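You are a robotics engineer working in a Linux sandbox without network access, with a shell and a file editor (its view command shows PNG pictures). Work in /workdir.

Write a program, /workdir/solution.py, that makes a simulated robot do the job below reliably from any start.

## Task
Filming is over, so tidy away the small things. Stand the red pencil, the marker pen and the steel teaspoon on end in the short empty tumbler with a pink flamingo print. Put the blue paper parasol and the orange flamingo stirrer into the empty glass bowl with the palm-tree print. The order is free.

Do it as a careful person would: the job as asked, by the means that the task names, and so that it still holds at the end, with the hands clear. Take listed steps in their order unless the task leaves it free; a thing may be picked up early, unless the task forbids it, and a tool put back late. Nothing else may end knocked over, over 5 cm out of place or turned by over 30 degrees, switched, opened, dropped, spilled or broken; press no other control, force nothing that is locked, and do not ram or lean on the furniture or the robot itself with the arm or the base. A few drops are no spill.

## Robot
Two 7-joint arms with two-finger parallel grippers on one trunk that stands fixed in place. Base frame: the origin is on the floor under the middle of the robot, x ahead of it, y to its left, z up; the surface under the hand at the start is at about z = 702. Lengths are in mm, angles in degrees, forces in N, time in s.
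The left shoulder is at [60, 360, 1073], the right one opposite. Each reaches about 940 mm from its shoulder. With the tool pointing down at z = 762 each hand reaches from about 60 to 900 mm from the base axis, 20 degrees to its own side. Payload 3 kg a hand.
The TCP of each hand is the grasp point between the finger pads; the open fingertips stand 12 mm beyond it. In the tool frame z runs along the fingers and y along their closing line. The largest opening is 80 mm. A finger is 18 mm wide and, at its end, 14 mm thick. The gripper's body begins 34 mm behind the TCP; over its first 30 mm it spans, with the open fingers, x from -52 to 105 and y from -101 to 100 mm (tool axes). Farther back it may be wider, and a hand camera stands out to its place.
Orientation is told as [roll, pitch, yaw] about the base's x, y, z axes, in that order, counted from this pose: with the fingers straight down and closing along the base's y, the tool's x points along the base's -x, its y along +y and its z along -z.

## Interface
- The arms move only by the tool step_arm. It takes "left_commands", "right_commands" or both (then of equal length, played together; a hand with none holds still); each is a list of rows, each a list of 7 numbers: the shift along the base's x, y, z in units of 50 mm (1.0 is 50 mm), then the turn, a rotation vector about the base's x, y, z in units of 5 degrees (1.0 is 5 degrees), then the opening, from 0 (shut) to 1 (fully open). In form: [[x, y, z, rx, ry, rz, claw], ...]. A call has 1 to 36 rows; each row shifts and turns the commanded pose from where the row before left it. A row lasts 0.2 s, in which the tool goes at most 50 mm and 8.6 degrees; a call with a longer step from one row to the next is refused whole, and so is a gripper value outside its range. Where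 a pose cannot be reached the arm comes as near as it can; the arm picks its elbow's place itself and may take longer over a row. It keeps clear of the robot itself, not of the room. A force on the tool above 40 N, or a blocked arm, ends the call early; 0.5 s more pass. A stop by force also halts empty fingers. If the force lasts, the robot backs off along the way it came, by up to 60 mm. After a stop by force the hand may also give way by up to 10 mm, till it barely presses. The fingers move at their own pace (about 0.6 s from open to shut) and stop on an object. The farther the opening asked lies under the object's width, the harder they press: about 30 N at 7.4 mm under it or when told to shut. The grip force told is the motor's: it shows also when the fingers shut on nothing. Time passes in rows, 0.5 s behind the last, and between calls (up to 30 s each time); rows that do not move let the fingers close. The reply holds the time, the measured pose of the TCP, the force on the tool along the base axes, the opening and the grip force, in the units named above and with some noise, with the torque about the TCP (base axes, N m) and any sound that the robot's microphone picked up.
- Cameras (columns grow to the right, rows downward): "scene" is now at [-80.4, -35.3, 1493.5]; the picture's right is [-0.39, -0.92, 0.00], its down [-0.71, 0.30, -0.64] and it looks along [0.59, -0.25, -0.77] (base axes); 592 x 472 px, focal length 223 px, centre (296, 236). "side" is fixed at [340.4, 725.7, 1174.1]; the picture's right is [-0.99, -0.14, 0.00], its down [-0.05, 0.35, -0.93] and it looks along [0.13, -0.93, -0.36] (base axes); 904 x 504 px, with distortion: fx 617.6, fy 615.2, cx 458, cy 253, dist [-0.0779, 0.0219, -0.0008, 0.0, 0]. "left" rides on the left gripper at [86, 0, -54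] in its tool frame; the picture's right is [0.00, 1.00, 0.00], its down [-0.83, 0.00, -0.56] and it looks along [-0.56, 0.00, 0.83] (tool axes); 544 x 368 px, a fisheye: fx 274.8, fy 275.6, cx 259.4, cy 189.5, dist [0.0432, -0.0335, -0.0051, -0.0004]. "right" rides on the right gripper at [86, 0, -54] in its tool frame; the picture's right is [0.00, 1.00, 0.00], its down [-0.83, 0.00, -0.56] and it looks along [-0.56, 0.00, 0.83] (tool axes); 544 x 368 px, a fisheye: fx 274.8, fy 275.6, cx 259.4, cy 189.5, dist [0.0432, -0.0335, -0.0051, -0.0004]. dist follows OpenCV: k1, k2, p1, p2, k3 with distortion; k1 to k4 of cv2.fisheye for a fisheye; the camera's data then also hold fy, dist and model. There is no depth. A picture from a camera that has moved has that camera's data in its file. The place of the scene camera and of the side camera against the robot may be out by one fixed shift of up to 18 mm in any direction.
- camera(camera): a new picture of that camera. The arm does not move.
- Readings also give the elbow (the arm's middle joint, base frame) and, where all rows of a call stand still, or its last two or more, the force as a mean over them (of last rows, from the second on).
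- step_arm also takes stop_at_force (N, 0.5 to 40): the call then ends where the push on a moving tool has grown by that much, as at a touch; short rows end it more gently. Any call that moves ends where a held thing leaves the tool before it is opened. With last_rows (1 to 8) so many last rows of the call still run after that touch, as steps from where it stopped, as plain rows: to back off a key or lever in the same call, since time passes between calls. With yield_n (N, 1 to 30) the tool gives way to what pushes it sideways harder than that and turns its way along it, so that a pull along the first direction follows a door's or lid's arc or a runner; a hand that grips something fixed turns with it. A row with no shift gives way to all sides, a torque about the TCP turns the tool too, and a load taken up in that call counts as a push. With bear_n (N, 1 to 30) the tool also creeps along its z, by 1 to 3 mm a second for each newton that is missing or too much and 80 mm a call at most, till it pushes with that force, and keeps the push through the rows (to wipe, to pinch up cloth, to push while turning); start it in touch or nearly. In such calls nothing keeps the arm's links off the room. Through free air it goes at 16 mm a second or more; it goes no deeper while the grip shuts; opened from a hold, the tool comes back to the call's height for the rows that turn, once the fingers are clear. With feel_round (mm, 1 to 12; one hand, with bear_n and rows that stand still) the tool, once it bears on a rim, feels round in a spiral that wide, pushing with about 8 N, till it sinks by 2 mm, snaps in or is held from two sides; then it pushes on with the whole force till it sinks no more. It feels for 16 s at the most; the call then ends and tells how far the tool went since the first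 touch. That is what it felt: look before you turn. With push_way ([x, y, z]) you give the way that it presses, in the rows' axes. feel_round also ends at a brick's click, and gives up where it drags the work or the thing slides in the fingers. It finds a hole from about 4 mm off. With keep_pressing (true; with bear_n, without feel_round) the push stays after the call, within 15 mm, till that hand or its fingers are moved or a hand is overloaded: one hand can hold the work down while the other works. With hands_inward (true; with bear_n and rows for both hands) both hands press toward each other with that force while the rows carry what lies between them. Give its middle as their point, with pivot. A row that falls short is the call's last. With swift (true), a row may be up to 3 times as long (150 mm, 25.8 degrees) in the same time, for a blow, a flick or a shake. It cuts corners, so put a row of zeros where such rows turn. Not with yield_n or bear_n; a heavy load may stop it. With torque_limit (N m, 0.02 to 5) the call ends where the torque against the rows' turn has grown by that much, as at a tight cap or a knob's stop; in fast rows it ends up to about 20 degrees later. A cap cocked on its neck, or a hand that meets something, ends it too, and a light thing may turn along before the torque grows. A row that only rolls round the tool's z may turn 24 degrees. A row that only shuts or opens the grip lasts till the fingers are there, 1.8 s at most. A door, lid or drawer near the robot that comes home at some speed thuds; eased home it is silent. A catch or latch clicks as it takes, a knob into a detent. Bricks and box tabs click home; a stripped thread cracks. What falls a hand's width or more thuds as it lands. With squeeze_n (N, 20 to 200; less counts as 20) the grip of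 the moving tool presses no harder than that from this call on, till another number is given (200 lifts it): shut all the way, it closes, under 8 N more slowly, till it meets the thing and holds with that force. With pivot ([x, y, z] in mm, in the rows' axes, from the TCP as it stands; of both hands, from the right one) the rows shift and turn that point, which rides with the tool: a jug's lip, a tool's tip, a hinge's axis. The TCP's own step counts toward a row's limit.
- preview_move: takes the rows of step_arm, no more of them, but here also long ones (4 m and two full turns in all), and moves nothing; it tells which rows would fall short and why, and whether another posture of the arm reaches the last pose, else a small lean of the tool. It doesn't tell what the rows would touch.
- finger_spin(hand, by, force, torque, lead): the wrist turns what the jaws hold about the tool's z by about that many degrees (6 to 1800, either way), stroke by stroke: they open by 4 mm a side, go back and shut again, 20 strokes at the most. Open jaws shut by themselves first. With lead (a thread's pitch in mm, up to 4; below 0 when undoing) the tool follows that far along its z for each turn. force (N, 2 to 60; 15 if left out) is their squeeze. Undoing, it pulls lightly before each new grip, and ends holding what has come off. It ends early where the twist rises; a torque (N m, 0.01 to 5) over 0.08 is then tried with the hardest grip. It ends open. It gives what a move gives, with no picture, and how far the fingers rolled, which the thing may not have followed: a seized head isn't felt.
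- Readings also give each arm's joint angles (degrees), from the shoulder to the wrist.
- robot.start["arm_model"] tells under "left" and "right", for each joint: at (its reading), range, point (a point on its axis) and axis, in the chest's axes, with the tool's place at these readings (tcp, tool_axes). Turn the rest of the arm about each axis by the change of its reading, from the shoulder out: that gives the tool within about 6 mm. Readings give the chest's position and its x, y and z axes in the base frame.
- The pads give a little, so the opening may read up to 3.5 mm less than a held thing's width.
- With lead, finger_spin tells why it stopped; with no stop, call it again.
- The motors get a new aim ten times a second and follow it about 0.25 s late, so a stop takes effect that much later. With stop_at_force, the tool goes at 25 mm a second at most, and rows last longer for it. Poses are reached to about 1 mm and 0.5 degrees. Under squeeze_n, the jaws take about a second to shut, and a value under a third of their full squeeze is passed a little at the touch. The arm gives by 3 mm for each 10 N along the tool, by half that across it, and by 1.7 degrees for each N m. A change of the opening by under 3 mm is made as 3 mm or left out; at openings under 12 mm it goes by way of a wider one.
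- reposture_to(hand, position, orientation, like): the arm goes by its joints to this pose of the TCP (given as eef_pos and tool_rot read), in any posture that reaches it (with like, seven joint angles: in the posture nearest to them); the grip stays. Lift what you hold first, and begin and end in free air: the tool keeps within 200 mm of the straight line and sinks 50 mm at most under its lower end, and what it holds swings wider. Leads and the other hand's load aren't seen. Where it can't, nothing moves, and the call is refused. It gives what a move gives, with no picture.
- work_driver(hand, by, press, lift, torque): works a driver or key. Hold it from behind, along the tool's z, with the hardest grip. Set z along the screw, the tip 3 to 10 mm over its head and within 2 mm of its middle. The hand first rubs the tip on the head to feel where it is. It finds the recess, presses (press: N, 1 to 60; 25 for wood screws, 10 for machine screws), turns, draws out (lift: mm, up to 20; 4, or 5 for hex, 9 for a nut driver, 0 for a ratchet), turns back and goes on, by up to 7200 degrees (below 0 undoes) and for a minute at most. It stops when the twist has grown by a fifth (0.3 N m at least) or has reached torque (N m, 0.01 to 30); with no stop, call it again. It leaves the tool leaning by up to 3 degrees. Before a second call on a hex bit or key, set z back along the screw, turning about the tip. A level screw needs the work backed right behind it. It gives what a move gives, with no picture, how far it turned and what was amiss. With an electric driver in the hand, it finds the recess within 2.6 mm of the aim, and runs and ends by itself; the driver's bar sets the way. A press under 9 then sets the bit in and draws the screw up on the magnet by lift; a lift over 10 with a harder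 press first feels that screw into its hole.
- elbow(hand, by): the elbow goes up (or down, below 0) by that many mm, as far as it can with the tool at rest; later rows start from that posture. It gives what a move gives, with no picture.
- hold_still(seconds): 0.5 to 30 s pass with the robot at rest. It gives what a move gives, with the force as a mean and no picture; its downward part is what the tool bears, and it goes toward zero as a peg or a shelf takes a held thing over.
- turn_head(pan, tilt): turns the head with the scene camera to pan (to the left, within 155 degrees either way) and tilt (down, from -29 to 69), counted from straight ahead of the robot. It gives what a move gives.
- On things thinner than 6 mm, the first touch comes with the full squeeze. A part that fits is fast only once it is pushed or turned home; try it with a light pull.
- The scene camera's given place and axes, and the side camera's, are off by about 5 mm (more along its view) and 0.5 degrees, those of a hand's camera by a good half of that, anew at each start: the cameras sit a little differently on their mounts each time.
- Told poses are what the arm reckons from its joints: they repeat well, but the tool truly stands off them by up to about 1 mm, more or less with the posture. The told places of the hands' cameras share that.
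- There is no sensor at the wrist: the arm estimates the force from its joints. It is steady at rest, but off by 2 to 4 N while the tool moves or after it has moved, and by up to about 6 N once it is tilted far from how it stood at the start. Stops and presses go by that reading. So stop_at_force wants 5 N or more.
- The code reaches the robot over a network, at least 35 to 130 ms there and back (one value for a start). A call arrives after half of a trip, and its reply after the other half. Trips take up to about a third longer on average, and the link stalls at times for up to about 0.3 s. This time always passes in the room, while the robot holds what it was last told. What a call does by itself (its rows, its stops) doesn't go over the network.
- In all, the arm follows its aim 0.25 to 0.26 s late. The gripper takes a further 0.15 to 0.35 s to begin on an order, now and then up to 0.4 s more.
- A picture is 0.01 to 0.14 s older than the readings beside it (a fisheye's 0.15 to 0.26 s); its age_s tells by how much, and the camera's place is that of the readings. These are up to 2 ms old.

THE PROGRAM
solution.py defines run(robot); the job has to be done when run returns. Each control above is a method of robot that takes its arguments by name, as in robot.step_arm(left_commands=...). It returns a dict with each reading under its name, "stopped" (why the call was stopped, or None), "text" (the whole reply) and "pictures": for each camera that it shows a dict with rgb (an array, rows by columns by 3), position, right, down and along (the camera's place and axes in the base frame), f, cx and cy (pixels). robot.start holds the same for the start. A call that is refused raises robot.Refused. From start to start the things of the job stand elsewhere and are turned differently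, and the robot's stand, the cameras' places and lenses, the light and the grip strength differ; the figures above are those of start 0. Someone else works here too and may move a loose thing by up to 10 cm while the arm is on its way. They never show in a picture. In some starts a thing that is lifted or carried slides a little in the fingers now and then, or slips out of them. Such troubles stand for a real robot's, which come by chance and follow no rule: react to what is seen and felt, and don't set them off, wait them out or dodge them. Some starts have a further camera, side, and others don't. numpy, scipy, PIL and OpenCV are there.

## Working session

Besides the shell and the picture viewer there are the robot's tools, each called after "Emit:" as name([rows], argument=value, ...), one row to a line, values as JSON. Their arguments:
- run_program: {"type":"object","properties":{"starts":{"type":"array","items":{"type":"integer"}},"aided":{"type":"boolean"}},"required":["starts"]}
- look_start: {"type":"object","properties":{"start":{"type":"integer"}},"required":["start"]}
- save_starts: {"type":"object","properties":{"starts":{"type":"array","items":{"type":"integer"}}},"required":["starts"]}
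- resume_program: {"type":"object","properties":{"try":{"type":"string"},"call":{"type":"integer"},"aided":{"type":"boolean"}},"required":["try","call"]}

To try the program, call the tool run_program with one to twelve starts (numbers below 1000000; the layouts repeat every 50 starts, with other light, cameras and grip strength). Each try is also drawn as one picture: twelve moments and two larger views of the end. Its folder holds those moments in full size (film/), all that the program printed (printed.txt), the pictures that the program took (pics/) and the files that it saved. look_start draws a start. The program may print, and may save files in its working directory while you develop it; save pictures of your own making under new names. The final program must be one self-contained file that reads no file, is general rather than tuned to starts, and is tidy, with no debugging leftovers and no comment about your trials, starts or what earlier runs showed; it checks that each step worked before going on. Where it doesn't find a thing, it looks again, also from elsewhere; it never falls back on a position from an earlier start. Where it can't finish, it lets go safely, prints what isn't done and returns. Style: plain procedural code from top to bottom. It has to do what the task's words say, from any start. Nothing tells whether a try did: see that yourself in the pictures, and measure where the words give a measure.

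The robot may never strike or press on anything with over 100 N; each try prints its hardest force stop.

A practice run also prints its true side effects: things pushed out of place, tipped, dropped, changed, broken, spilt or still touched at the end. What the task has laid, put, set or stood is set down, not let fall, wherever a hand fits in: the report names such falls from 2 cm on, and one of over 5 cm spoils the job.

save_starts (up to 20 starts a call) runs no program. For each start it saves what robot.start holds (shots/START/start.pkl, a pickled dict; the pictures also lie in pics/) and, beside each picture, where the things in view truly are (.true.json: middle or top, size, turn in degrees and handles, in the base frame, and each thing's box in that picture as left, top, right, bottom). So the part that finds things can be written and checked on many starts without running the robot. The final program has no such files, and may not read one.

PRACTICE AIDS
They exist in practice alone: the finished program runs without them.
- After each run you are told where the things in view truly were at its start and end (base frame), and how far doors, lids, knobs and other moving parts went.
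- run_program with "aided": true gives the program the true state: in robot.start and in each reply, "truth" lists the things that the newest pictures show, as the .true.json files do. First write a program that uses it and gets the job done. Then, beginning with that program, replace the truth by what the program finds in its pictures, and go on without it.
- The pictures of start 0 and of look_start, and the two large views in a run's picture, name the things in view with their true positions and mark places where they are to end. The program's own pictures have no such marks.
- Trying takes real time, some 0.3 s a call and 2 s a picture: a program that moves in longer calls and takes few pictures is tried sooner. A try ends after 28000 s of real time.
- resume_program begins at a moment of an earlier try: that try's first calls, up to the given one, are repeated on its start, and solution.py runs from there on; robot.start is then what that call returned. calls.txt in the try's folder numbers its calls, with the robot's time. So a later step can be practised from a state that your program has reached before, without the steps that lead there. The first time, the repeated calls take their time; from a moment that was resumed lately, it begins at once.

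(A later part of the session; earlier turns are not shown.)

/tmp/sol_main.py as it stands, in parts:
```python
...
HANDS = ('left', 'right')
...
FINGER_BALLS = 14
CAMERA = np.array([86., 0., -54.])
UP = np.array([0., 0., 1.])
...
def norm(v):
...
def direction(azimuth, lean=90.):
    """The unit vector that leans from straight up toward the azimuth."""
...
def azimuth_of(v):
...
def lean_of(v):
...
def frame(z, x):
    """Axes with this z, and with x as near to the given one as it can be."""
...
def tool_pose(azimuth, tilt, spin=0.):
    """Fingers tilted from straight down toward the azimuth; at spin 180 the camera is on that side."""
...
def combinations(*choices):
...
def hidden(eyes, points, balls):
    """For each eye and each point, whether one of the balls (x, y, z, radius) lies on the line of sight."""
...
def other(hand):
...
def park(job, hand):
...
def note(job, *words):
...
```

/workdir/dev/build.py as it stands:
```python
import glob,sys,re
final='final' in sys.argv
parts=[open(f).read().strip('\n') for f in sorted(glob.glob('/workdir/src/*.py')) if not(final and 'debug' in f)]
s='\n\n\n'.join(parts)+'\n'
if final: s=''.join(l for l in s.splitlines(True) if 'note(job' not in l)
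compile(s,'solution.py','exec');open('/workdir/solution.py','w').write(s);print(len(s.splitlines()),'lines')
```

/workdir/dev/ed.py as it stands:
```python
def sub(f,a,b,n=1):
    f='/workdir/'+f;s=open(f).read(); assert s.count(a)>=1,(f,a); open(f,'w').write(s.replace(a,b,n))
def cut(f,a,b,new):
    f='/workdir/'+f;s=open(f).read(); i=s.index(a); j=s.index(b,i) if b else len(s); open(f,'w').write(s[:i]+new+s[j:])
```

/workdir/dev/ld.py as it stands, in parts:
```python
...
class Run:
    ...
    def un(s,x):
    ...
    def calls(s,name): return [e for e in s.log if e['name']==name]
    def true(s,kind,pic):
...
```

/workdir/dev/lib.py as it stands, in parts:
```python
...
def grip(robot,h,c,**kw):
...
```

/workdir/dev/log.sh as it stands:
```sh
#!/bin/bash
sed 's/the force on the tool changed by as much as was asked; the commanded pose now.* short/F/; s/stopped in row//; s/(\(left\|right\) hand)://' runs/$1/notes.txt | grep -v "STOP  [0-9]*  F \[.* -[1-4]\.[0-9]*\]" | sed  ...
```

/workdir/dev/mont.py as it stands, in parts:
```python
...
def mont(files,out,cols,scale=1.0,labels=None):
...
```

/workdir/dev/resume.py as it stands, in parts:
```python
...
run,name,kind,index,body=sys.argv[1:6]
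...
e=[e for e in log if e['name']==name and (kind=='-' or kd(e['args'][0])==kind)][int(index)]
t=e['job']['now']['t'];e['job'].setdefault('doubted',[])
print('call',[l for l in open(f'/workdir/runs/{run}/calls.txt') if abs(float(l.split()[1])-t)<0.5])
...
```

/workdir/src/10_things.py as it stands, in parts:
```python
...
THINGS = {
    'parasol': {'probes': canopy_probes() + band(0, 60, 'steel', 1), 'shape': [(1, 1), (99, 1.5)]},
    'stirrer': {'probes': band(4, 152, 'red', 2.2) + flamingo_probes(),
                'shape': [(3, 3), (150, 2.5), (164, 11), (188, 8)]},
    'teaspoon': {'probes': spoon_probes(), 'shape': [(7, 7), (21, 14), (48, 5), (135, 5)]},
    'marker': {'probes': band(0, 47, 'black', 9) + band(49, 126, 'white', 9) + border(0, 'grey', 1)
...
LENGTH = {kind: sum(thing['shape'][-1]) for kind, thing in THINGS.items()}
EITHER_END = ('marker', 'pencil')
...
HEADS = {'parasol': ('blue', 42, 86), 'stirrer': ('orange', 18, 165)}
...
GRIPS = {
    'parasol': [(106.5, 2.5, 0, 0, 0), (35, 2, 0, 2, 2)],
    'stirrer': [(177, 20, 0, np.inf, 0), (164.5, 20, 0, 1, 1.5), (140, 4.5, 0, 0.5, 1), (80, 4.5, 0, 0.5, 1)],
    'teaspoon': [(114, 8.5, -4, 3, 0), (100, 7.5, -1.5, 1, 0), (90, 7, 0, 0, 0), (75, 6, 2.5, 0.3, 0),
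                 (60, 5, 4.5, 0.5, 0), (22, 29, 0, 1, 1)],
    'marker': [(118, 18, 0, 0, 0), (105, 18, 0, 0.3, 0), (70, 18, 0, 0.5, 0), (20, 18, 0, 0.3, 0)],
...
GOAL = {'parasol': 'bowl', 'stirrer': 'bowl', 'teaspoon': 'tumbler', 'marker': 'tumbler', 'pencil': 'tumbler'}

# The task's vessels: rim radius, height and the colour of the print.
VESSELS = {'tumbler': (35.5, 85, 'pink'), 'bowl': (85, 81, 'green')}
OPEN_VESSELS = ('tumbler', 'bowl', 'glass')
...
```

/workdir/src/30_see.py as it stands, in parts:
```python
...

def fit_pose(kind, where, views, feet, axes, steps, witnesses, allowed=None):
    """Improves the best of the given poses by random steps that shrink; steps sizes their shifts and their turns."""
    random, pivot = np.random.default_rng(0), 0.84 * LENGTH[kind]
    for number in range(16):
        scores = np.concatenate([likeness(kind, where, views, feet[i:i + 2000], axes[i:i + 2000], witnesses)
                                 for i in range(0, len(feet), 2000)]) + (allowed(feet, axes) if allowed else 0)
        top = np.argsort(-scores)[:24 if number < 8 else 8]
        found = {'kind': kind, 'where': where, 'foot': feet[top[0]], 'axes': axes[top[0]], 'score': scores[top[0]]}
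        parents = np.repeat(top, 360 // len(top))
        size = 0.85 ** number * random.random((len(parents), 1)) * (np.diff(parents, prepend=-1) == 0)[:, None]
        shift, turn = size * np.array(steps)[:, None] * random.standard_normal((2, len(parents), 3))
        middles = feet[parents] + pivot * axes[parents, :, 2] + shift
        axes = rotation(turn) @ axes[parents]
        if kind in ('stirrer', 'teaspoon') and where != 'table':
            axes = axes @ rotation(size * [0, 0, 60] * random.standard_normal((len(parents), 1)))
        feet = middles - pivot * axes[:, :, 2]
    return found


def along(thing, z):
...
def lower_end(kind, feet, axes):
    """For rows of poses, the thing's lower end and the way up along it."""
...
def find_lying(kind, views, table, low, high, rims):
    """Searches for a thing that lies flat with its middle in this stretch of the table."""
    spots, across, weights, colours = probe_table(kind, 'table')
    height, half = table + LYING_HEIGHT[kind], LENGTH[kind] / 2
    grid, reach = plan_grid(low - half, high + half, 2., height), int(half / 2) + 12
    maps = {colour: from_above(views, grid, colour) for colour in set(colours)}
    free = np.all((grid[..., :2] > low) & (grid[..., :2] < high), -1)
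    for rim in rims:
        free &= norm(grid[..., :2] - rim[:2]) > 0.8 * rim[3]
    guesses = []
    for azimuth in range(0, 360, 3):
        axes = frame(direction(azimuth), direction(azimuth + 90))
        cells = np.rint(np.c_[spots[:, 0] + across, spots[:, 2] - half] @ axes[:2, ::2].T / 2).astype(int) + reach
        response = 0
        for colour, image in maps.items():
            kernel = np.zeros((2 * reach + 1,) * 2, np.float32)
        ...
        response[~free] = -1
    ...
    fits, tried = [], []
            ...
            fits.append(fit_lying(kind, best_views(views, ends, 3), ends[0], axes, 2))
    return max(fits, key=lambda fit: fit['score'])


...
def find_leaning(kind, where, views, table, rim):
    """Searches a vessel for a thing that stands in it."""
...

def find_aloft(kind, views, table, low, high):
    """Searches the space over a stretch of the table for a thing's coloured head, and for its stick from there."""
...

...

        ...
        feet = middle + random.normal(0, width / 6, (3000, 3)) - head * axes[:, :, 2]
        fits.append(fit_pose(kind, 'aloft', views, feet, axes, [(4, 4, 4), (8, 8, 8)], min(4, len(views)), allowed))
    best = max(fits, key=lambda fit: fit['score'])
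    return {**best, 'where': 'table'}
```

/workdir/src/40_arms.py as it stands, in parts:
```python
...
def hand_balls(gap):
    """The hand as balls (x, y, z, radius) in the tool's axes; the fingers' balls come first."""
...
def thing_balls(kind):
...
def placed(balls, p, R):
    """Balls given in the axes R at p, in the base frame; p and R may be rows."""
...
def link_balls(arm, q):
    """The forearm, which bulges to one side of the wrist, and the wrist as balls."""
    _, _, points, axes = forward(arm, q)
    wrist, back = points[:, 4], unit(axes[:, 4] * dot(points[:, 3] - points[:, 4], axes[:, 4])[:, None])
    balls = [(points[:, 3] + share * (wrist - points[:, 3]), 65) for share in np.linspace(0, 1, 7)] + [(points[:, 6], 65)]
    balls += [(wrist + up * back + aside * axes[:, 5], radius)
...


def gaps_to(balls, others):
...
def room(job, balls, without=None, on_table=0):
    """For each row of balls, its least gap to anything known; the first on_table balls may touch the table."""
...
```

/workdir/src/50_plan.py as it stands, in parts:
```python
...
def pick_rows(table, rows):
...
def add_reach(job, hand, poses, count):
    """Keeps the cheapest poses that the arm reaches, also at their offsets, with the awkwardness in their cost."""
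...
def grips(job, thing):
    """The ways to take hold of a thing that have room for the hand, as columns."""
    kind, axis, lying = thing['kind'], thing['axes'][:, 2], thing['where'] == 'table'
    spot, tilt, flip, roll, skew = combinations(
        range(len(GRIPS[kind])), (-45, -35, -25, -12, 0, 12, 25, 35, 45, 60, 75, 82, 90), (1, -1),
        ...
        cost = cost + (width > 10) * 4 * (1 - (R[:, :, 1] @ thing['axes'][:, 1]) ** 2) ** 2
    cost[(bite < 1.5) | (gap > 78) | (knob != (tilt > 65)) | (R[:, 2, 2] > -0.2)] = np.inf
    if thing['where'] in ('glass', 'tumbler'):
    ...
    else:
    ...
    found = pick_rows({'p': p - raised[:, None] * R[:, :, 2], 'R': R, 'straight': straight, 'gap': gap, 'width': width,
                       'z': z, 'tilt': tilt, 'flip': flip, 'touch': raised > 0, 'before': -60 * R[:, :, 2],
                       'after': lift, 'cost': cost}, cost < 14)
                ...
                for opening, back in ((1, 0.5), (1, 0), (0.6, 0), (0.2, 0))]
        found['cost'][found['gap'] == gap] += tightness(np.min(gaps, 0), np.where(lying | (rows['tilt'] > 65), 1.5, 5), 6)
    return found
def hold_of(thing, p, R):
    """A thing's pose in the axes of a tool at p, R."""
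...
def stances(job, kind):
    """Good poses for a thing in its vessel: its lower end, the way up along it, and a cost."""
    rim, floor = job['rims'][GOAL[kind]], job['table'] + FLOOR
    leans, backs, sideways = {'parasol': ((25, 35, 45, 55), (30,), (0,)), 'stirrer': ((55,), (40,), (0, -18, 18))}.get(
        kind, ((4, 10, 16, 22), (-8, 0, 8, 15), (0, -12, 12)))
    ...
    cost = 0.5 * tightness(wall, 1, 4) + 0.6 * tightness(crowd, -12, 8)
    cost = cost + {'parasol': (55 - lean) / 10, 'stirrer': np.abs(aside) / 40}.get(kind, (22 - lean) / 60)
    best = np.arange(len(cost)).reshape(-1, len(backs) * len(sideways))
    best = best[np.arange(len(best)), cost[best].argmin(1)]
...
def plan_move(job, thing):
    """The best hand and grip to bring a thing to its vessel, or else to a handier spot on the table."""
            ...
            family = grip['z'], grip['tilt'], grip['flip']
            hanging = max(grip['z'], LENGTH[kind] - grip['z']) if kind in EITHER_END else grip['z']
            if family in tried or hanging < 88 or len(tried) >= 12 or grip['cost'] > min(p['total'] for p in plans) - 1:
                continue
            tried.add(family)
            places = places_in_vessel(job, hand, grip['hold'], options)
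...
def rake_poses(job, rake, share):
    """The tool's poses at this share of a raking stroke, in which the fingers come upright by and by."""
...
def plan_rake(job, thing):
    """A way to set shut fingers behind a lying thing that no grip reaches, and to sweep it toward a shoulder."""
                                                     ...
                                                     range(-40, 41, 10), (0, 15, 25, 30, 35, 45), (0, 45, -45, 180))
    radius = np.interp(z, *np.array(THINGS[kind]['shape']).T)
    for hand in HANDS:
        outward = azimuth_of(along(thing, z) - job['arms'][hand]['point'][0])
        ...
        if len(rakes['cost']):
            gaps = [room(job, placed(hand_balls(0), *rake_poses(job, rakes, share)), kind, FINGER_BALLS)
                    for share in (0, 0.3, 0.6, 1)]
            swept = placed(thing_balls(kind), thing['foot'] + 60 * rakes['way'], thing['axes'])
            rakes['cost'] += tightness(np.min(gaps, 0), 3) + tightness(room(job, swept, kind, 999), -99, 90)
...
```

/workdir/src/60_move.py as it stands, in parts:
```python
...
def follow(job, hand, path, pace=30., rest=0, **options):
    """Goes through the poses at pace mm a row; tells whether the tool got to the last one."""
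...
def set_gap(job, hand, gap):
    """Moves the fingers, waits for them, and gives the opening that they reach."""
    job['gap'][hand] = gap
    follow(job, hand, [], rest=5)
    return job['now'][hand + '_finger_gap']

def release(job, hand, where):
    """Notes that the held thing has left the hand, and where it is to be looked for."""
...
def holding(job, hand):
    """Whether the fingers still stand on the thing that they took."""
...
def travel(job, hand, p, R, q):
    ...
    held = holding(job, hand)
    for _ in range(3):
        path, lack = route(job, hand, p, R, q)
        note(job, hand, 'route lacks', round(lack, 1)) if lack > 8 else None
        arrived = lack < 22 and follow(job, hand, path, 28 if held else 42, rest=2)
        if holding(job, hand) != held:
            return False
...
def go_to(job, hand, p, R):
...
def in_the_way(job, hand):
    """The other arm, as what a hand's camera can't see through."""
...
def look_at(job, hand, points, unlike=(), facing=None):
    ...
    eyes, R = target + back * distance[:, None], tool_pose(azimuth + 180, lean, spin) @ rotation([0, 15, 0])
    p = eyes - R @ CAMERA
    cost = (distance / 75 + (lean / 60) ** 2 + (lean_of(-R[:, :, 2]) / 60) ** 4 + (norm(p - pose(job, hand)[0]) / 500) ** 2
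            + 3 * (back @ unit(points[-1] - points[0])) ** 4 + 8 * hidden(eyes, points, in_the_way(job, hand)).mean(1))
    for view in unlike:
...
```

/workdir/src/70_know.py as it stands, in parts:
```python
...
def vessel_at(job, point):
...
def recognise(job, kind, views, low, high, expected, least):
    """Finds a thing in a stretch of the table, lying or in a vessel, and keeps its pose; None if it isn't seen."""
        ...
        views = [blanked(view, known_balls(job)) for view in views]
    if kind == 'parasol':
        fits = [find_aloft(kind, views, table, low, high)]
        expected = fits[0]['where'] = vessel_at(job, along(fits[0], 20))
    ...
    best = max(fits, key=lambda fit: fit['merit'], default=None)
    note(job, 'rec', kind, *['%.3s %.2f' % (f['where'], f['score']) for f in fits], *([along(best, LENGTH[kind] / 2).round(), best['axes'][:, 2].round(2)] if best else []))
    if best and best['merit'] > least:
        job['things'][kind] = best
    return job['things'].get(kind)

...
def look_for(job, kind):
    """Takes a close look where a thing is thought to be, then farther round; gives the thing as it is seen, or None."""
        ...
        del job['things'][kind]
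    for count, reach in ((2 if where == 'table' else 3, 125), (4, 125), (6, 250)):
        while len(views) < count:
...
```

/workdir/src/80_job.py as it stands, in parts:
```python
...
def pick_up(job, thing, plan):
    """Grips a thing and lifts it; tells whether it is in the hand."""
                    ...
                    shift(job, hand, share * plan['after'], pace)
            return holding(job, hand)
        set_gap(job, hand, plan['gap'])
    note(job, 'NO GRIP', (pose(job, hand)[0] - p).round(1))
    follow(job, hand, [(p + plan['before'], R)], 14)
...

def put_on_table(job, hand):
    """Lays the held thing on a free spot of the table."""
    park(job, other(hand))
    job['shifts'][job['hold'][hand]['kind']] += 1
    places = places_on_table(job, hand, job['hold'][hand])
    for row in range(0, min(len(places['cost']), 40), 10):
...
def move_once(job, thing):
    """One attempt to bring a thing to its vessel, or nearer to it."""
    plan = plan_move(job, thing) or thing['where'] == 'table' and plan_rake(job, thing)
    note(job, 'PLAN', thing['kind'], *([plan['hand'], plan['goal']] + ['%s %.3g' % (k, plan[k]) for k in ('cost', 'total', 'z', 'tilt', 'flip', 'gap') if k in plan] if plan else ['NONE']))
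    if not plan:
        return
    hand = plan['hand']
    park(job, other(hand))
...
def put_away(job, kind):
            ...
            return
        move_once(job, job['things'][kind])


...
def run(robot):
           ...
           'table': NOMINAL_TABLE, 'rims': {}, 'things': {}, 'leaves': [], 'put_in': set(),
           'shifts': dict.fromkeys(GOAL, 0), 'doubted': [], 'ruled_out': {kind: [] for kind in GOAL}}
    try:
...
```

```bash
cd /workdir; python3 - <<'E'
import sys;sys.path.insert(0,'dev')
from ed import *
cut('src/70_know.py',"    if kind == 'parasol':\n        fits","    note(job, 'rec'",'''    fits = []
    if kind != 'parasol':
        fits += [find_leaning(kind, name, views, table, rim) for name, rim in job['rims'].items()
                 if (name == expected or name in VESSELS) and np.all((rim[:2] > low - 30) & (rim[:2] < high + 30))]
    if kind != 'parasol' and kind in GOAL:
        fits.append(find_lying(kind, views, table, low, high, list(job['rims'].values()) + job['ruled_out'][kind]))

    def merit(fit):
        if kind == 'parasol':
            return fit['score'] + (0.2 if fit['where'] == 'table' else 0.35)
        return fit['score'] + 0.35 * (fit['where'] == expected != 'table')

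    if kind in HEADS and all(merit(fit) <= least for fit in fits):
        fit = find_aloft(kind, views, table, low, high, 'glass' if expected == 'glass' else 'aloft')
        fits.append({**fit, 'where': vessel_at(job, along(fit, 20))})
    best = max(fits, key=merit, default=None)
''')
sub('src/70_know.py',"""    if best and best['merit'] > least:
        job['things'][kind] = best
""","""    if best and merit(best) > least:
        job['things'][kind] = {**best, 'seen': True}
""")
sub('src/30_see.py',"def find_aloft(kind, views, table, low, high):","def find_aloft(kind, views, table, low, high, where):")
sub('src/30_see.py',"fit_pose(kind, 'aloft', views,","fit_pose(kind, where, views,")
sub('src/30_see.py',"""    best = max(fits, key=lambda fit: fit['score'])
    return {**best, 'where': 'table'}
""","""    return max(fits, key=lambda fit: fit['score'])
""")
E
python3 dev/t_rec.py stirrer 30 015_start13 015_start12 ; python3 dev/t_rec.py parasol 3 012_start3 012_start6
```

```text
13 10 59 rec stirrer tum 0.16 bow 0.01 gla 0.76 tab 0.53  err    1  -0 was    1  -0 0.76 tilt 16 4.9s
13 3 295 rec stirrer gla 0.85 tab 0.09    err    4   0 was    4   0 0.85 tilt 14 1.6s
13 2 339 rec stirrer bow 0.14 tab 0.30 tab 0.91  err    2   0 was    -     None tilt 58 2.0s
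13 4 355 rec stirrer bow 0.35 tab 0.18 tab 0.78  err    2   0 was    -     None tilt 58 3.0s
13 6 366 rec stirrer tum 0.15 bow 0.30 tab 0.30 tab 0.98  err    2   0 was    -     None tilt 58 4.2s
13 10 881 rec stirrer tum 0.39 bow 0.30 gla 0.01 tab 0.08 tab 0. err    2   1 was    -     None tilt 58 5.3s
13 10 1046 rec stirrer tum 0.39 bow 0.31 gla 0.00 tab 0.33 tab 0 err    2   0 was    -     None tilt 58 5.3s
13 10 1262 rec stirrer tum 0.39 bow 0.30 gla 0.00 tab 0.35 tab 0 err    2   1 was    -     None tilt 58 5.0s
12 10 62 rec stirrer tum 0.02 bow 0.01 gla 0.69 tab 0.45  err    6  -3 was    6  -3 0.69 tilt 16 5.1s
12 3 260 rec stirrer gla 0.78 tab 0.14    err    4  -1 was    4  -1 0.78 tilt 15 1.9s
12 2 316 rec stirrer bow 0.67 tab 0.41    err    2 -65 was    2 -65 0.67 tilt 123 1.7s
t3 10 60 rec parasol tab 0.67              err    2  -4 was    1  -3 0.79 tilt 28 1.5s
t3 3 115 rec parasol gla 0.74             err    1  -2 was    1  -2 0.74 tilt 28 0.7s
t3 3 186 rec parasol bow 0.52             err    2  -1 was    2  -1 0.49 tilt 70 0.8s
t6 10 59 rec parasol tab 0.65              err    3  -4 was    2  -3 0.78 tilt 28 1.6s
t6 3 114 rec parasol gla 0.76             err    2  -3 was    2  -3 0.76 tilt 28 0.7s
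t6 3 182 rec parasol bow 0.58             err    2  -0 was    1  -1 0.48 tilt 70 0.9s
```

```bash
cd /workdir; cat > dev/t_l.py <<'E'
import sys;sys.path.insert(0,'dev')
from ld import *
ims=[];lab=[]
for d,lo,hi in(('015_start12',380,520),('015_start13',380,450)):
  r=Run(d)
  for e in r.calls('still_there'):
    th=e['args'][1];k=th['kind']
    if k=='teaspoon' and lo<e['job']['now']['t']<hi:
        i=e['pic']+1;ims.append(r.files[i-1]);lab.append('%s %d'%(k,e['job']['now']['t']))
        t=r.true(k,i);print(lab[-1],t['centre'],t['tilt'],t['yaw'],t['foot_top_z'],along(th,70).round(),th['axes'][:,1].round(1))
mont([ims[i] for i in (0,3,4,5)],'view/a.png',2,1,[lab[i] for i in (0,3,4,5)])
E
python3 dev/t_l.py
```

```text
teaspoon 398 [578.0, 156.0, 709.0] 13 118.0 [699.0, 720.0] [579. 155. 709.] [-0.  0.  1.]
teaspoon 428 [574.0, 155.0, 709.0] 5 119.0 [701.0, 717.0] [574. 154. 709.] [-0.  0.  1.]
teaspoon 457 [560.0, 147.0, 709.0] 0 132.0 [702.0, 716.0] [561. 147. 709.] [-0.  0.  1.]
teaspoon 484 [559.0, 149.0, 709.0] 5 132.0 [701.0, 717.0] [560. 147. 709.] [-0.  0.  1.]
teaspoon 513 [554.0, 146.0, 709.0] 0 131.0 [702.0, 716.0] [555. 145. 709.] [-0.  0.  1.]
teaspoon 403 [683.0, 155.0, 709.0] 0 127.0 [702.0, 716.0] [684. 154. 709.] [-0.  0.  1.]
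teaspoon 440 [607.0, 147.0, 709.0] 0 130.0 [702.0, 716.0] [608. 146. 709.] [-0.  0.  1.]
```

View /workdir/view/a.png

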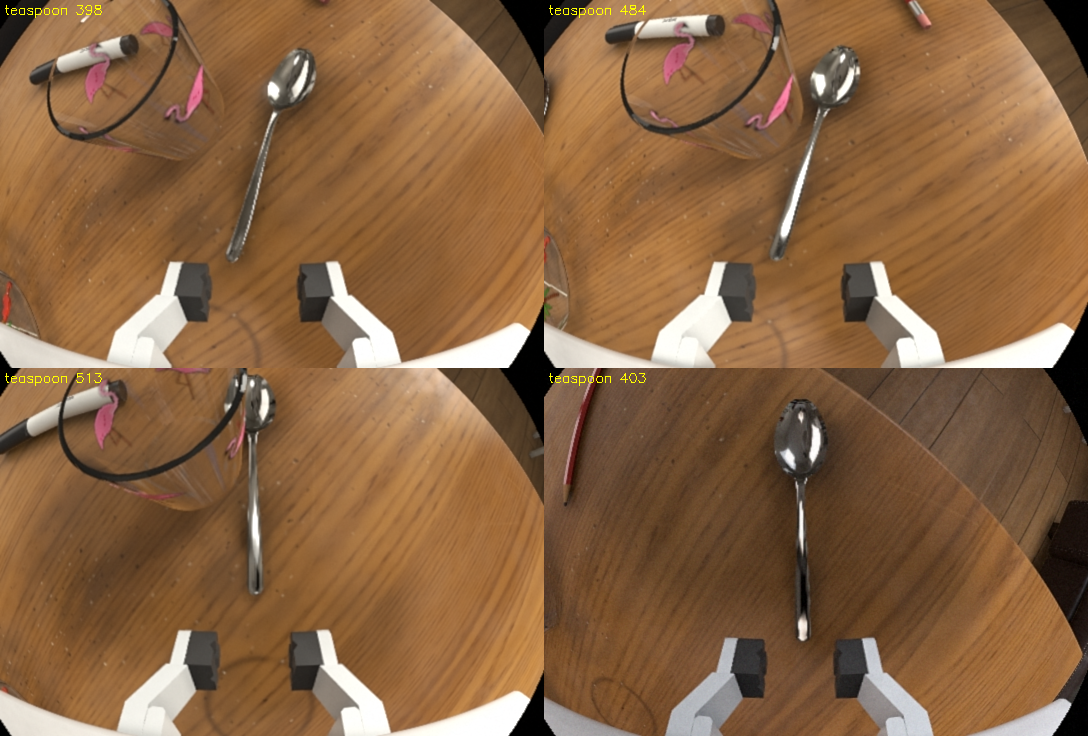

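```bash
cd /workdir; python3 - <<'E'
import sys;sys.path.insert(0,'dev')
from ed import *
# recognise
cut('src/70_know.py',"    if kind in HEADS and all","    best = max(fits, key=merit",'''    if kind in HEADS and all(fit['score'] < 0.62 for fit in fits):
        fit = find_aloft(kind, views, table, low, high, 'glass' if (kind, expected) == ('parasol', 'glass') else 'aloft')
        end = lower_end(kind, fit['foot'][None], fit['axes'][None])[0][0]
        fits.append({**fit, 'where': vessel_at(job, end), 'score': fit['score'] - 0.1 * (kind != 'parasol')})
''')
sub('src/70_know.py',"((2 if where == 'table' else 3, 125),","((2 if where == 'table' and kind not in HEADS else 3, 125),")
# look_at screens
sub('src/60_move.py',"""    p = eyes - R @ CAMERA
""","""    p, screens = eyes - R @ CAMERA, [in_the_way(job, hand)]
    if target[2] < job['table'] + 60:
        screens += [rim - [0, 0, 25, 0] for rim in job['rims'].values() if norm(rim[:2] - target[:2]) > rim[3]]
""")
sub('src/60_move.py',"hidden(eyes, points, in_the_way(job, hand))","hidden(eyes, points, np.vstack(screens))")
# grips
sub('src/10_things.py',"(35, 2, 0, 2, 2)]","(45, 2, 0, 2, 2), (22, 2, 0, 2, 1.5)]")
sub('src/50_plan.py',"""    kind, axis, lying = thing['kind'], thing['axes'][:, 2], thing['where'] == 'table'
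""","""    kind, axis = thing['kind'], thing['axes'][:, 2]
    lying, own = thing['where'] == 'table' and abs(axis[2]) < 0.5, placed(thing_balls(kind), thing['foot'], thing['axes'])
""")
sub('src/50_plan.py',"""    cost[(bite < 1.5)""","""    for miss in job['misses'][kind]:
        cost = cost + 1.2 * (z == miss['z']) + 0.8 * (tilt == miss['tilt']) + 2 * (skew * miss['skew'] != 0)
    cost[(bite < 1.5)""")
sub('src/50_plan.py',"'z': z, 'tilt': tilt, 'flip': flip, 'touch'","'z': z, 'tilt': tilt, 'flip': flip, 'skew': skew, 'touch'")
sub('src/50_plan.py',"""        found['cost'][found['gap'] == gap] +=""","""        gaps.append(gaps_to(placed(hand_balls(gap)[FINGER_BALLS:], rows['p'], rows['R']), own).min(1) + 6)
        found['cost'][found['gap'] == gap] +=""")
# stances
cut('src/50_plan.py',"    leans, backs, sideways =","    alone =",'''    leans, backs, sideways = STANCES.get(kind, ((4, 10, 16, 22), (-8, 0, 8, 15), (0, -12, 12)))
    azimuth, lean, back, aside = combinations(range(0, 360, 15), leans, backs, sideways)
    ends = [*rim[:2], 0] - direction(azimuth) * back[:, None] + direction(azimuth + 90) * aside[:, None]
    ways = direction(azimuth, lean)
    balls = placed(thing_balls(kind), ends, frame(ways, direction(azimuth + 90)))
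    ends[:, 2] = floor + 0.5 - (balls[..., 2] - balls[..., 3]).min(1)
    balls[..., 2] += ends[:, 2:]
''')
sub('src/50_plan.py',"""    cost = cost + {'parasol': (55 - lean) / 10, 'stirrer': np.abs(aside) / 40}.get(kind, (22 - lean) / 60)
""","""    cost = cost + {'parasol': np.minimum(np.abs(55 - lean) / 10, (170 - lean) / 20),
                   'stirrer': np.abs(aside) / 40}.get(kind, (22 - lean) / 60)
""")
sub('src/50_plan.py',"Good poses for a thing in its vessel: its lower end, the way up along it, and a cost.","Good poses for a thing in its vessel: its foot, the way along it, and a cost.")
sub('src/10_things.py',"\n# The task's vessels","""
# How a thing may be put into the bowl: its leans, and how far its foot is behind and beside the middle.
STANCES = {'parasol': ((25, 35, 45, 55, 105, 120, 135, 150), (30, 55), (0,)), 'stirrer': ((55,), (40,), (0, -18, 18))}

# The task's vessels""")
cut('src/50_plan.py',"            hanging = max","            tried.add",'''            hanging = max(grip['z'], LENGTH[kind] - grip['z']) if kind in EITHER_END + ('parasol',) else grip['z']
            if hanging < 0.49 * LENGTH[kind] + 3 and hanging < 88 or family in tried:
                continue
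            if len(tried) >= 12 or grip['cost'] > min(plan['total'] for plan in plans) - 1:
                break
''')
sub('src/50_plan.py',"""            hanging = max(grip['z'], LENGTH[kind] - grip['z']) if kind in EITHER_END + ('parasol',) else grip['z']
            if hanging < 0.49 * LENGTH[kind] + 3 and hanging < 88 or family in tried:
""","""            hanging = max(grip['z'], LENGTH[kind] - grip['z']) if kind in EITHER_END else grip['z']
            if family in tried or hanging < 88 and kind != 'parasol':
""")
# rake
sub('src/50_plan.py',"""            gaps = [room(job, placed(hand_balls(0), *rake_poses(job, rakes, share)), kind, FINGER_BALLS)
                    for share in (0, 0.3, 0.6, 1)]
""","""            poses = [rake_poses(job, rakes, share) for share in (0, 0.3, 0.6, 1)]
            gaps = [room(job, placed(hand_balls(0), p + rise * UP, R), kind, FINGER_BALLS) for p, R in poses for rise in (0, 35, 70)]
            gaps.append(gaps_to(placed(hand_balls(0), *poses[0]), own).min(1) + 14)
""")
sub('src/50_plan.py',"""    radius = np.interp(z, *np.array(THINGS[kind]['shape']).T)
""","""    radius, own = np.interp(z, *np.array(THINGS[kind]['shape']).T), placed(thing_balls(kind), thing['foot'], thing['axes'])
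""")
# job
sub('src/80_job.py',"""    note(job, 'NO GRIP'""","""    job['misses'][kind].append(plan)
    note(job, 'NO GRIP'""")
sub('src/80_job.py',"""            return holding(job, hand)
        set_gap""","""            return holding(job, hand)
        set_gap""")
sub('src/80_job.py',"'ruled_out': {kind: [] for kind in GOAL}}","'ruled_out': {kind: [] for kind in GOAL},\n           'misses': {kind: [] for kind in GOAL}}")
sub('src/80_job.py','''"""One attempt to bring a thing to its vessel, or nearer to it."""''','''"""One attempt to bring a thing to its vessel, or nearer to it; tells whether there was a way to try."""''')
sub('src/80_job.py',"""    if not plan:
        return
""","""    if not plan:
        return False
""")
sub('src/80_job.py',"""            put_on_table(job, hand)


# ----""","""            put_on_table(job, hand)
    return True


# ----""")
sub('src/80_job.py',"""        move_once(job, job['things'][kind])
""","""        if not move_once(job, job['things'][kind]):
            return
""")
sub('dev/resume.py',"e['job'].setdefault('doubted',[])","e['job'].setdefault('doubted',[]);e['job'].setdefault('misses',{k:[] for k in e['job']['shifts']})")
E
cat > dev/t_pl.py <<'E'
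# re-recognise and plan at logged moments: RUN:kind:time
import sys;sys.path.insert(0,'dev')
from ld import *
import copy
for a in sys.argv[1:]:
    d,kind,t=a.split(':');r=Run(d)
    e=min([e for e in r.calls('recognise') if e['args'][0]==kind],key=lambda e:abs(e['job']['now']['t']-float(t)))
    job=copy.deepcopy(e['job']);job.setdefault('misses',{k:[] for k in GOAL});job.setdefault('doubted',[])
    th=recognise(job,*r.un(list(e['args'])));t0=time.time()
    if not th: continue
    plan=plan_move(job,th) or plan_rake(job,th)
    print('   ->',a,plan and {k:np.round(plan[k],1).tolist() if k not in('hand','goal') else plan[k] for k in('hand','goal','cost','total','z','tilt','flip','skew','way') if k in plan},'%.1fs'%(time.time()-t0))
E
python3 dev/t_pl.py 015_start11:parasol:148 015_start11:parasol:183 015_start11:parasol:1187 015_start13:parasol:166 015_start13:parasol:1095 015_start13:stirrer:339 015_start15:parasol:165 012_start3:parasol:115 012_start6:parasol:115 012_start3:stirrer:210
```

```text
 148 rec parasol tab 0.61 [ 704. -104.  747.] [ 0.    0.53 -0.85]
   -> 015_start11:parasol:148 {'hand': 'right', 'goal': 'bowl', 'cost': 2.7, 'total': 5.2, 'z': 22.0, 'tilt': -25.0, 'flip': 1.0, 'skew': 0.0} 8.0s
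 183 rec parasol tab 0.60 [ 764. -115.  747.] [ 0.03  0.48 -0.88]
   -> 015_start11:parasol:183 {'hand': 'right', 'goal': 'bowl', 'cost': 5.8, 'total': 10.6, 'z': 45.0, 'tilt': -12.0, 'flip': 1.0, 'skew': 0.0} 3.4s
1187 rec parasol tab 0.66 [963. 105. 747.] [-0.02 -0.54 -0.84]
   -> 015_start11:parasol:1187 None 0.7s
 166 rec parasol tab 0.53 [ 693. -170.  720.] [0.92 0.23 0.32]
   -> 015_start13:parasol:166 None 11.3s
1095 rec parasol tab 0.49 [ 801. -179.  722.] [0.22 0.91 0.35]
   -> 015_start13:parasol:1095 None 6.6s
 339 rec stirrer bow 0.14 tab 0.30 tab 0.81 [ 678. -214.  755.] [-0.85  0.09  0.52]
   -> 015_start13:stirrer:339 {'hand': 'right', 'goal': 'bowl', 'cost': 4.2, 'total': 5.0, 'z': 177.0, 'tilt': 0.0, 'flip': -1.0, 'skew': 0.0} 0.8s
 165 rec parasol tab 0.60 [ 695. -165.  722.] [-0.34  0.87  0.37]
   -> 015_start15:parasol:165 {'hand': 'right', 'goal': 'bowl', 'cost': 2.8, 'total': 5.2, 'z': 106.5, 'tilt': 75.0, 'flip': 1.0, 'skew': 0.0} 3.9s
 115 rec parasol gla 0.74 [870.  19. 831.] [-0.44 -0.03  0.9 ]
   -> 012_start3:parasol:115 {'hand': 'left', 'goal': 'bowl', 'cost': 3.2, 'total': 6.2, 'z': 106.5, 'tilt': 90.0, 'flip': -1.0, 'skew': 0.0} 8.8s
 114 rec parasol gla 0.76 [870.  18. 832.] [-0.42 -0.04  0.91]
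   -> 012_start6:parasol:115 {'hand': 'left', 'goal': 'bowl', 'cost': 2.1, 'total': 4.7, 'z': 106.5, 'tilt': 82.0, 'flip': -1.0, 'skew': 0.0} 10.7s
 215 rec stirrer gla 0.79 tab 0.09 [891.  29. 811.] [-0.07  0.25  0.96]
   -> 012_start3:stirrer:210 {'hand': 'left', 'goal': 'bowl', 'cost': 4.2, 'total': 5.0, 'z': 177.0, 'tilt': 35.0, 'flip': 1.0, 'skew': 0.0} 0.7s
```

```bash
cd /workdir; cat > dev/t_l.py <<'E'
import sys;sys.path.insert(0,'dev')
from ld import *
import copy
r=Run('015_start13');kind='parasol'
e=min([e for e in r.calls('recognise') if e['args'][0]==kind],key=lambda e:abs(e['job']['now']['t']-166))
job=copy.deepcopy(e['job']);job.setdefault('misses',{k:[] for k in GOAL})
th=recognise(job,*r.un(list(e['args'])))
print({k:v.round().tolist() for k,v in job['rims'].items()})
print({k:along(v,70).round().tolist() for k,v in job['things'].items()})
g=grips(job,th);ok=np.isfinite(g['cost']);print(len(ok),ok.sum())
for i in np.argsort(g['cost'])[:5]: print({k:np.round(g[k][i],1).tolist() for k in('z','tilt','flip','skew','cost','p')},lean_of(-g['R'][i][:,2]).round(),azimuth_of(g['R'][i][:,2]).round())
mont([r.files[e['pic']-1],r.files[e['pic']-2]],'view/a.png',2)
E
python3 dev/t_l.py
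```

```text
 166 rec parasol tab 0.53 [ 693. -170.  720.] [0.92 0.23 0.32]
{1: [310.0, -228.0, 776.0, 70.0], 3: [850.0, -256.0, 812.0, 114.0], 4: [928.0, -410.0, 788.0, 34.0], 5: [544.0, -558.0, 792.0, 42.0], 6: [330.0, -388.0, 776.0, 70.0], 'tumbler': [534.0, -20.0, 787.0, 36.0], 'bowl': [545.0, -205.0, 783.0, 85.0], 'glass': [879.0, -29.0, 863.0, 31.0]}
{'stirrer': [890.0, -28.0, 781.0], 'marker': [322.0, 42.0, 711.0], 'pencil': [500.0, 134.0, 706.0], 'teaspoon': [683.0, 154.0, 709.0], 'straw': [880.0, -37.0, 784.0], 'parasol': [712.0, -166.0, 726.0]}
1114 6
{'z': 22.0, 'tilt': 12.0, 'flip': 1.0, 'skew': 0.0, 'cost': 6.5, 'p': [666.2, -175.4, 718.6]} 12.0 -43.0
{'z': 22.0, 'tilt': 12.0, 'flip': 1.0, 'skew': 0.0, 'cost': 6.7, 'p': [666.8, -178.0, 718.6]} 12.0 71.0
{'z': 45.0, 'tilt': 12.0, 'flip': -1.0, 'skew': 0.0, 'cost': 7.7, 'p': [687.8, -170.1, 721.8]} 20.0 -60.0
{'z': 45.0, 'tilt': 25.0, 'flip': -1.0, 'skew': 0.0, 'cost': 7.7, 'p': [688.7, -170.0, 721.6]} 20.0 -99.0
{'z': 22.0, 'tilt': 25.0, 'flip': 1.0, 'skew': 20.0, 'cost': 7.9, 'p': [667.7, -172.8, 722.1]} 18.0 -95.0
```

View /workdir/view/a.png

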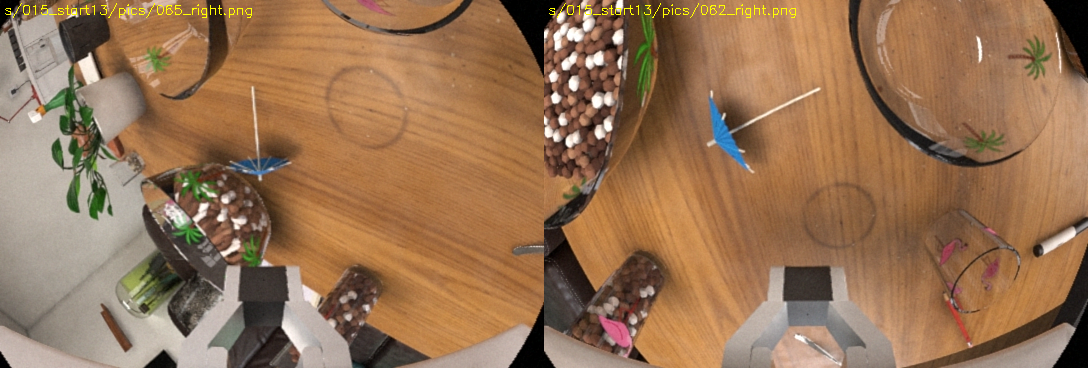

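```bash
cd /workdir; python3 - <<'E'
import sys;sys.path.insert(0,'dev')
from ed import *
sub('src/40_arms.py'," for share in np.linspace(0, 1, 7)] + [(points[:, 6], 65)]"," for share in np.linspace(0, 1, 7)]")
sub('src/40_arms.py','"""The forearm, which bulges to one side of the wrist, and the wrist as balls."""','"""The forearm, which bulges to one side of the wrist, as balls."""')
E
python3 dev/t_pl.py 015_start11:parasol:183 015_start11:parasol:1187 015_start13:parasol:166 015_start13:parasol:1095
cat > /tmp/body.py <<'E'
thing = look_for(job, 'stirrer')
plan = plan_move(job, thing); hand = plan['hand']
park(job, other(hand)); pick_up(job, thing, plan)
global GRIPS, grip_axes
for z, tilt, press in ((80,0,0),(140,0,0),(140,12,0),(140,25,0),(140,25,2),(164.5,0,0),(164.5,12,0),(164.5,25,0),(140,12,2),(140,35,0),(164.5,35,0)):
    if holding(job, hand):
        put_on_table(job, hand)
    thing = look_for(job, 'stirrer')
    if not thing: break
    found = grips(job, thing)
    found['cost'] = np.where((found['z']==z)&(found['tilt']==tilt)&(found['skew']==0), found['cost'], np.inf)
    best = None
    for h in HANDS:
        rr = add_reach(job, h, found, 500)
        if len(rr['cost']) and (best is None or rr['cost'][0] < best['cost']): best = {**pick_rows(rr, 0), 'hand': h}
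    if not best: note(job, 'none', z, tilt); continue
    hand = best['hand']; best['hold'] = {**hold_of(thing, best['p'], best['straight']), 'gap': best['width'] + 14}
    best['p'] = best['p'] - press * UP
    park(job, other(hand))
    note(job, 'TRY', z, tilt, press, best['R'][2].round(2), best['p'].round(1))
    note(job, 'RESULT', pick_up(job, thing, best), job['now'][hand + '_finger_gap'])
E
sed -i '/^global/d' /tmp/body.py; python3 dev/resume.py 012_start8 pick_up stirrer 0 /tmp/body.py
```

```text
 183 rec parasol tab 0.60 [ 764. -115.  747.] [ 0.03  0.48 -0.88]
   -> 015_start11:parasol:183 {'hand': 'right', 'goal': 'bowl', 'cost': 4.4, 'total': 7.1, 'z': 45.0, 'tilt': -35.0, 'flip': 1.0, 'skew': 0.0} 2.9s
1187 rec parasol tab 0.66 [963. 105. 747.] [-0.02 -0.54 -0.84]
   -> 015_start11:parasol:1187 None 0.7s
 166 rec parasol tab 0.53 [ 693. -170.  720.] [0.92 0.23 0.32]
   -> 015_start13:parasol:166 {'hand': 'right', 'goal': 'bowl', 'cost': 6.7, 'total': 10.7, 'z': 22.0, 'tilt': 12.0, 'flip': 1.0, 'skew': 0.0} 3.3s
1095 rec parasol tab 0.49 [ 801. -179.  722.] [0.22 0.91 0.35]
   -> 015_start13:parasol:1095 None 21.6s
1478 lines
call ['68 227.6 s step_arm\n', '69 227.7 s camera\n']
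```

Emit:
resume_program(try="012_start8", call=69, aided=true)

```text
start 8: the program ran to its end; ended at 441 s after 71 calls; force stops 1, the hardest at 40 N; side effects: none; picture: runs/016_start8/film.png
truly, at the start (base frame, mm): pencil middle [563.0, 87.0, 706.0], turned 74.0 degrees; flamingo tumbler middle [744.0, -13.0, 745.0], turned 87.0 degrees; marker pen middle [428.0, -159.0, 711.0], turned 97.0 degrees; teaspoon middle [735.0, 187.0, 709.0], turned 5.0 degrees; paper cocktail parasol middle [871.0, -30.0, 830.0], turned -85.0 degrees; medium palm-print bowl middle [611.0, -256.0, 742.0], turned 83.0 degrees; flamingo stirrer middle [888.0, -21.0, 808.0], turned -89.0 degrees; palm-print tumbler middle [470.0, -400.0, 745.0], turned -90.0 degrees; potted climbing plant middle [740.0, -520.0, 815.0], turned -90.0 degrees
truly, at the end (base frame, mm): pencil middle [563.0, 87.0, 706.0], turned 74.0 degrees; flamingo tumbler middle [744.0, -13.0, 745.0], turned 87.0 degrees; marker pen middle [428.0, -159.0, 711.0], turned 97.0 degrees; teaspoon middle [735.0, 187.0, 709.0], turned 5.0 degrees; paper cocktail parasol middle [613.0, -257.0, 725.0], turned -11.0 degrees; medium palm-print bowl middle [611.0, -256.0, 742.0], turned 83.0 degrees; flamingo stirrer middle [419.0, 100.0, 709.0], turned 40.0 degrees; flour scoop middle [380.0, -620.0, 723.0], turned -90.0 degrees; small nursery pot middle [545.0, -570.0, 744.0], turned -90.0 degrees; small flamingo bowl middle [330.0, -390.0, 738.0], turned -90.0 degrees; palm-print tumbler middle [470.0, -400.0, 745.0], turned -90.0 degrees; wooden spoon middle [250.0, -620.0, 710.0], turned -90.0 degrees; potted climbing plant middle [740.0, -520.0, 815.0], turned -90.0 degrees
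truly, parts that move: left table drawer slides from 0 (shut) to 300 (open) mm: 0 at the start, 0 to 0 on the way, 0 at the end; pull-out reading board slides from 0 (shut) to 150 (open) mm: 150 at the start, 150 to 150 on the way, 150 at the end
Not done: the stirrer is not seen in the bowl, the teaspoon is not seen in the tumbler, the marker is not seen in the tumbler, the pencil is not seen in the tumbler
```

```bash
cd /workdir; bash dev/log.sh 016_start8
```

```text
 240 rec stirrer tum 0.02 gla 0.43 tab 0.25 tab 0.23 [889. -22. 809.] [0.06 0.24 0.97]
 240 rec straw tum 0.29 gla 0.80 [892. -33. 827.] [0.25 0.02 0.97]
 252 pregrip 0.64 [-4.3  0.7  0. ]
 258 grip stirrer 4.0 for 20.0 [ 0.3 -0.1  1. ]
 292 rec stirrer tab 0.84 [441. 119. 705.] [0.51 0.86 0.  ]
 301 TRY 80 0 0 [ 0.  0. -1.] [432.1 103.2 714. ]
 307 pregrip 0.62 [-0.7 -2.6  0. ]
 314 grip stirrer 2.7 for 4.5 [ 0.4 -0.   0.2]
 317 RESULT True 2.7
 328 right STOP  9  F [-1.2 -0.1 -0.6]
 360 rec stirrer tab 0.69 [419. 101. 705.] [0.86 0.51 0.  ]
 375 TRY 140 0 0 [ 0.  0. -1.] [455.  122.4 714. ]
 386 right STOP  1  the force on the tool passed its limit at 40 N (the readings are from after the short [-0.2  0.4  0.1]
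 386 grip stirrer 11.8 for 4.5 [ 0.5 -0.5  0.2]
 388 NO GRIP [ 0.4 -0.5  0.2]
 390 RESULT False 23.8
 409 rec stirrer tab 0.35 tab 0.29 [412.  93. 705.] [0.87 0.5  0.  ]
 421 rec stirrer tab 0.61 tab 0.39 [392.  81. 705.] [-0.87 -0.5   0.  ]
 433 rec stirrer tab 0.54 tab 0.31 [559.  62. 705.] [0.25 0.97 0.  ]
```

```bash
cd /workdir; cat > dev/last.py <<'E'
import sys,glob;sys.path.insert(0,'dev')
from mont import mont
d=sys.argv[1];fs=sorted(f for f in glob.glob(f'runs/{d}/pics/*.png') if '/000_' not in f)
sel=[fs[int(i)] for i in sys.argv[2:]]
mont(sel,'view/a.png',3 if len(sel)>4 else 2,1,[f[-14:] for f in sel]);print(len(fs))
E
python3 dev/last.py 016_start8 -11 -10 -8 -7 -6 -4
```

```text
19
```

View /workdir/view/a.png

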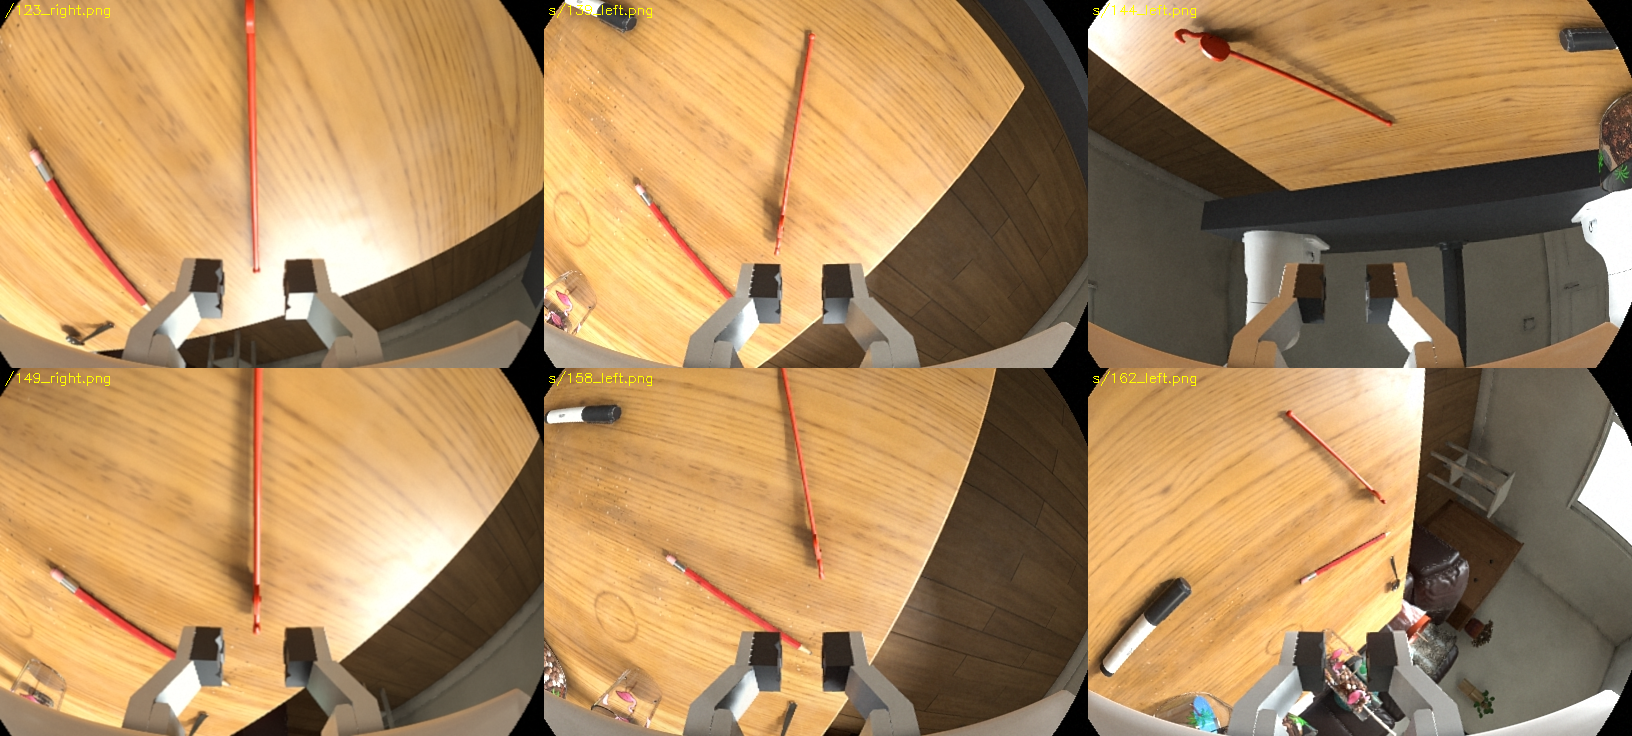

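```bash
cd /workdir; python3 - <<'E'
import sys;sys.path.insert(0,'dev')
from ed import *
sub('src/60_move.py',"""    follow(job, hand, [], rest=5)
    return job""","""    for _ in range(3):
        follow(job, hand, [], rest=5)
        if not job['now']['stopped']:
            break
    return job""")
s=open('/tmp/body.py').read()
s=s.replace("park(job, other(hand)); pick_up(job, thing, plan)\n","""park(job, other(hand)); pick_up(job, thing, plan)
go_to(job, hand, [450, 0, 915], tool_pose(60, 0)); set_gap(job, hand, 30); release(job, hand, 'table')
""")
open('/tmp/body.py','w').write(s)
E
python3 dev/resume.py 012_start3 pick_up stirrer 0 /tmp/body.py
```

```text
1481 lines
call ['66 215.3 s step_arm\n', '67 215.4 s camera\n']
```

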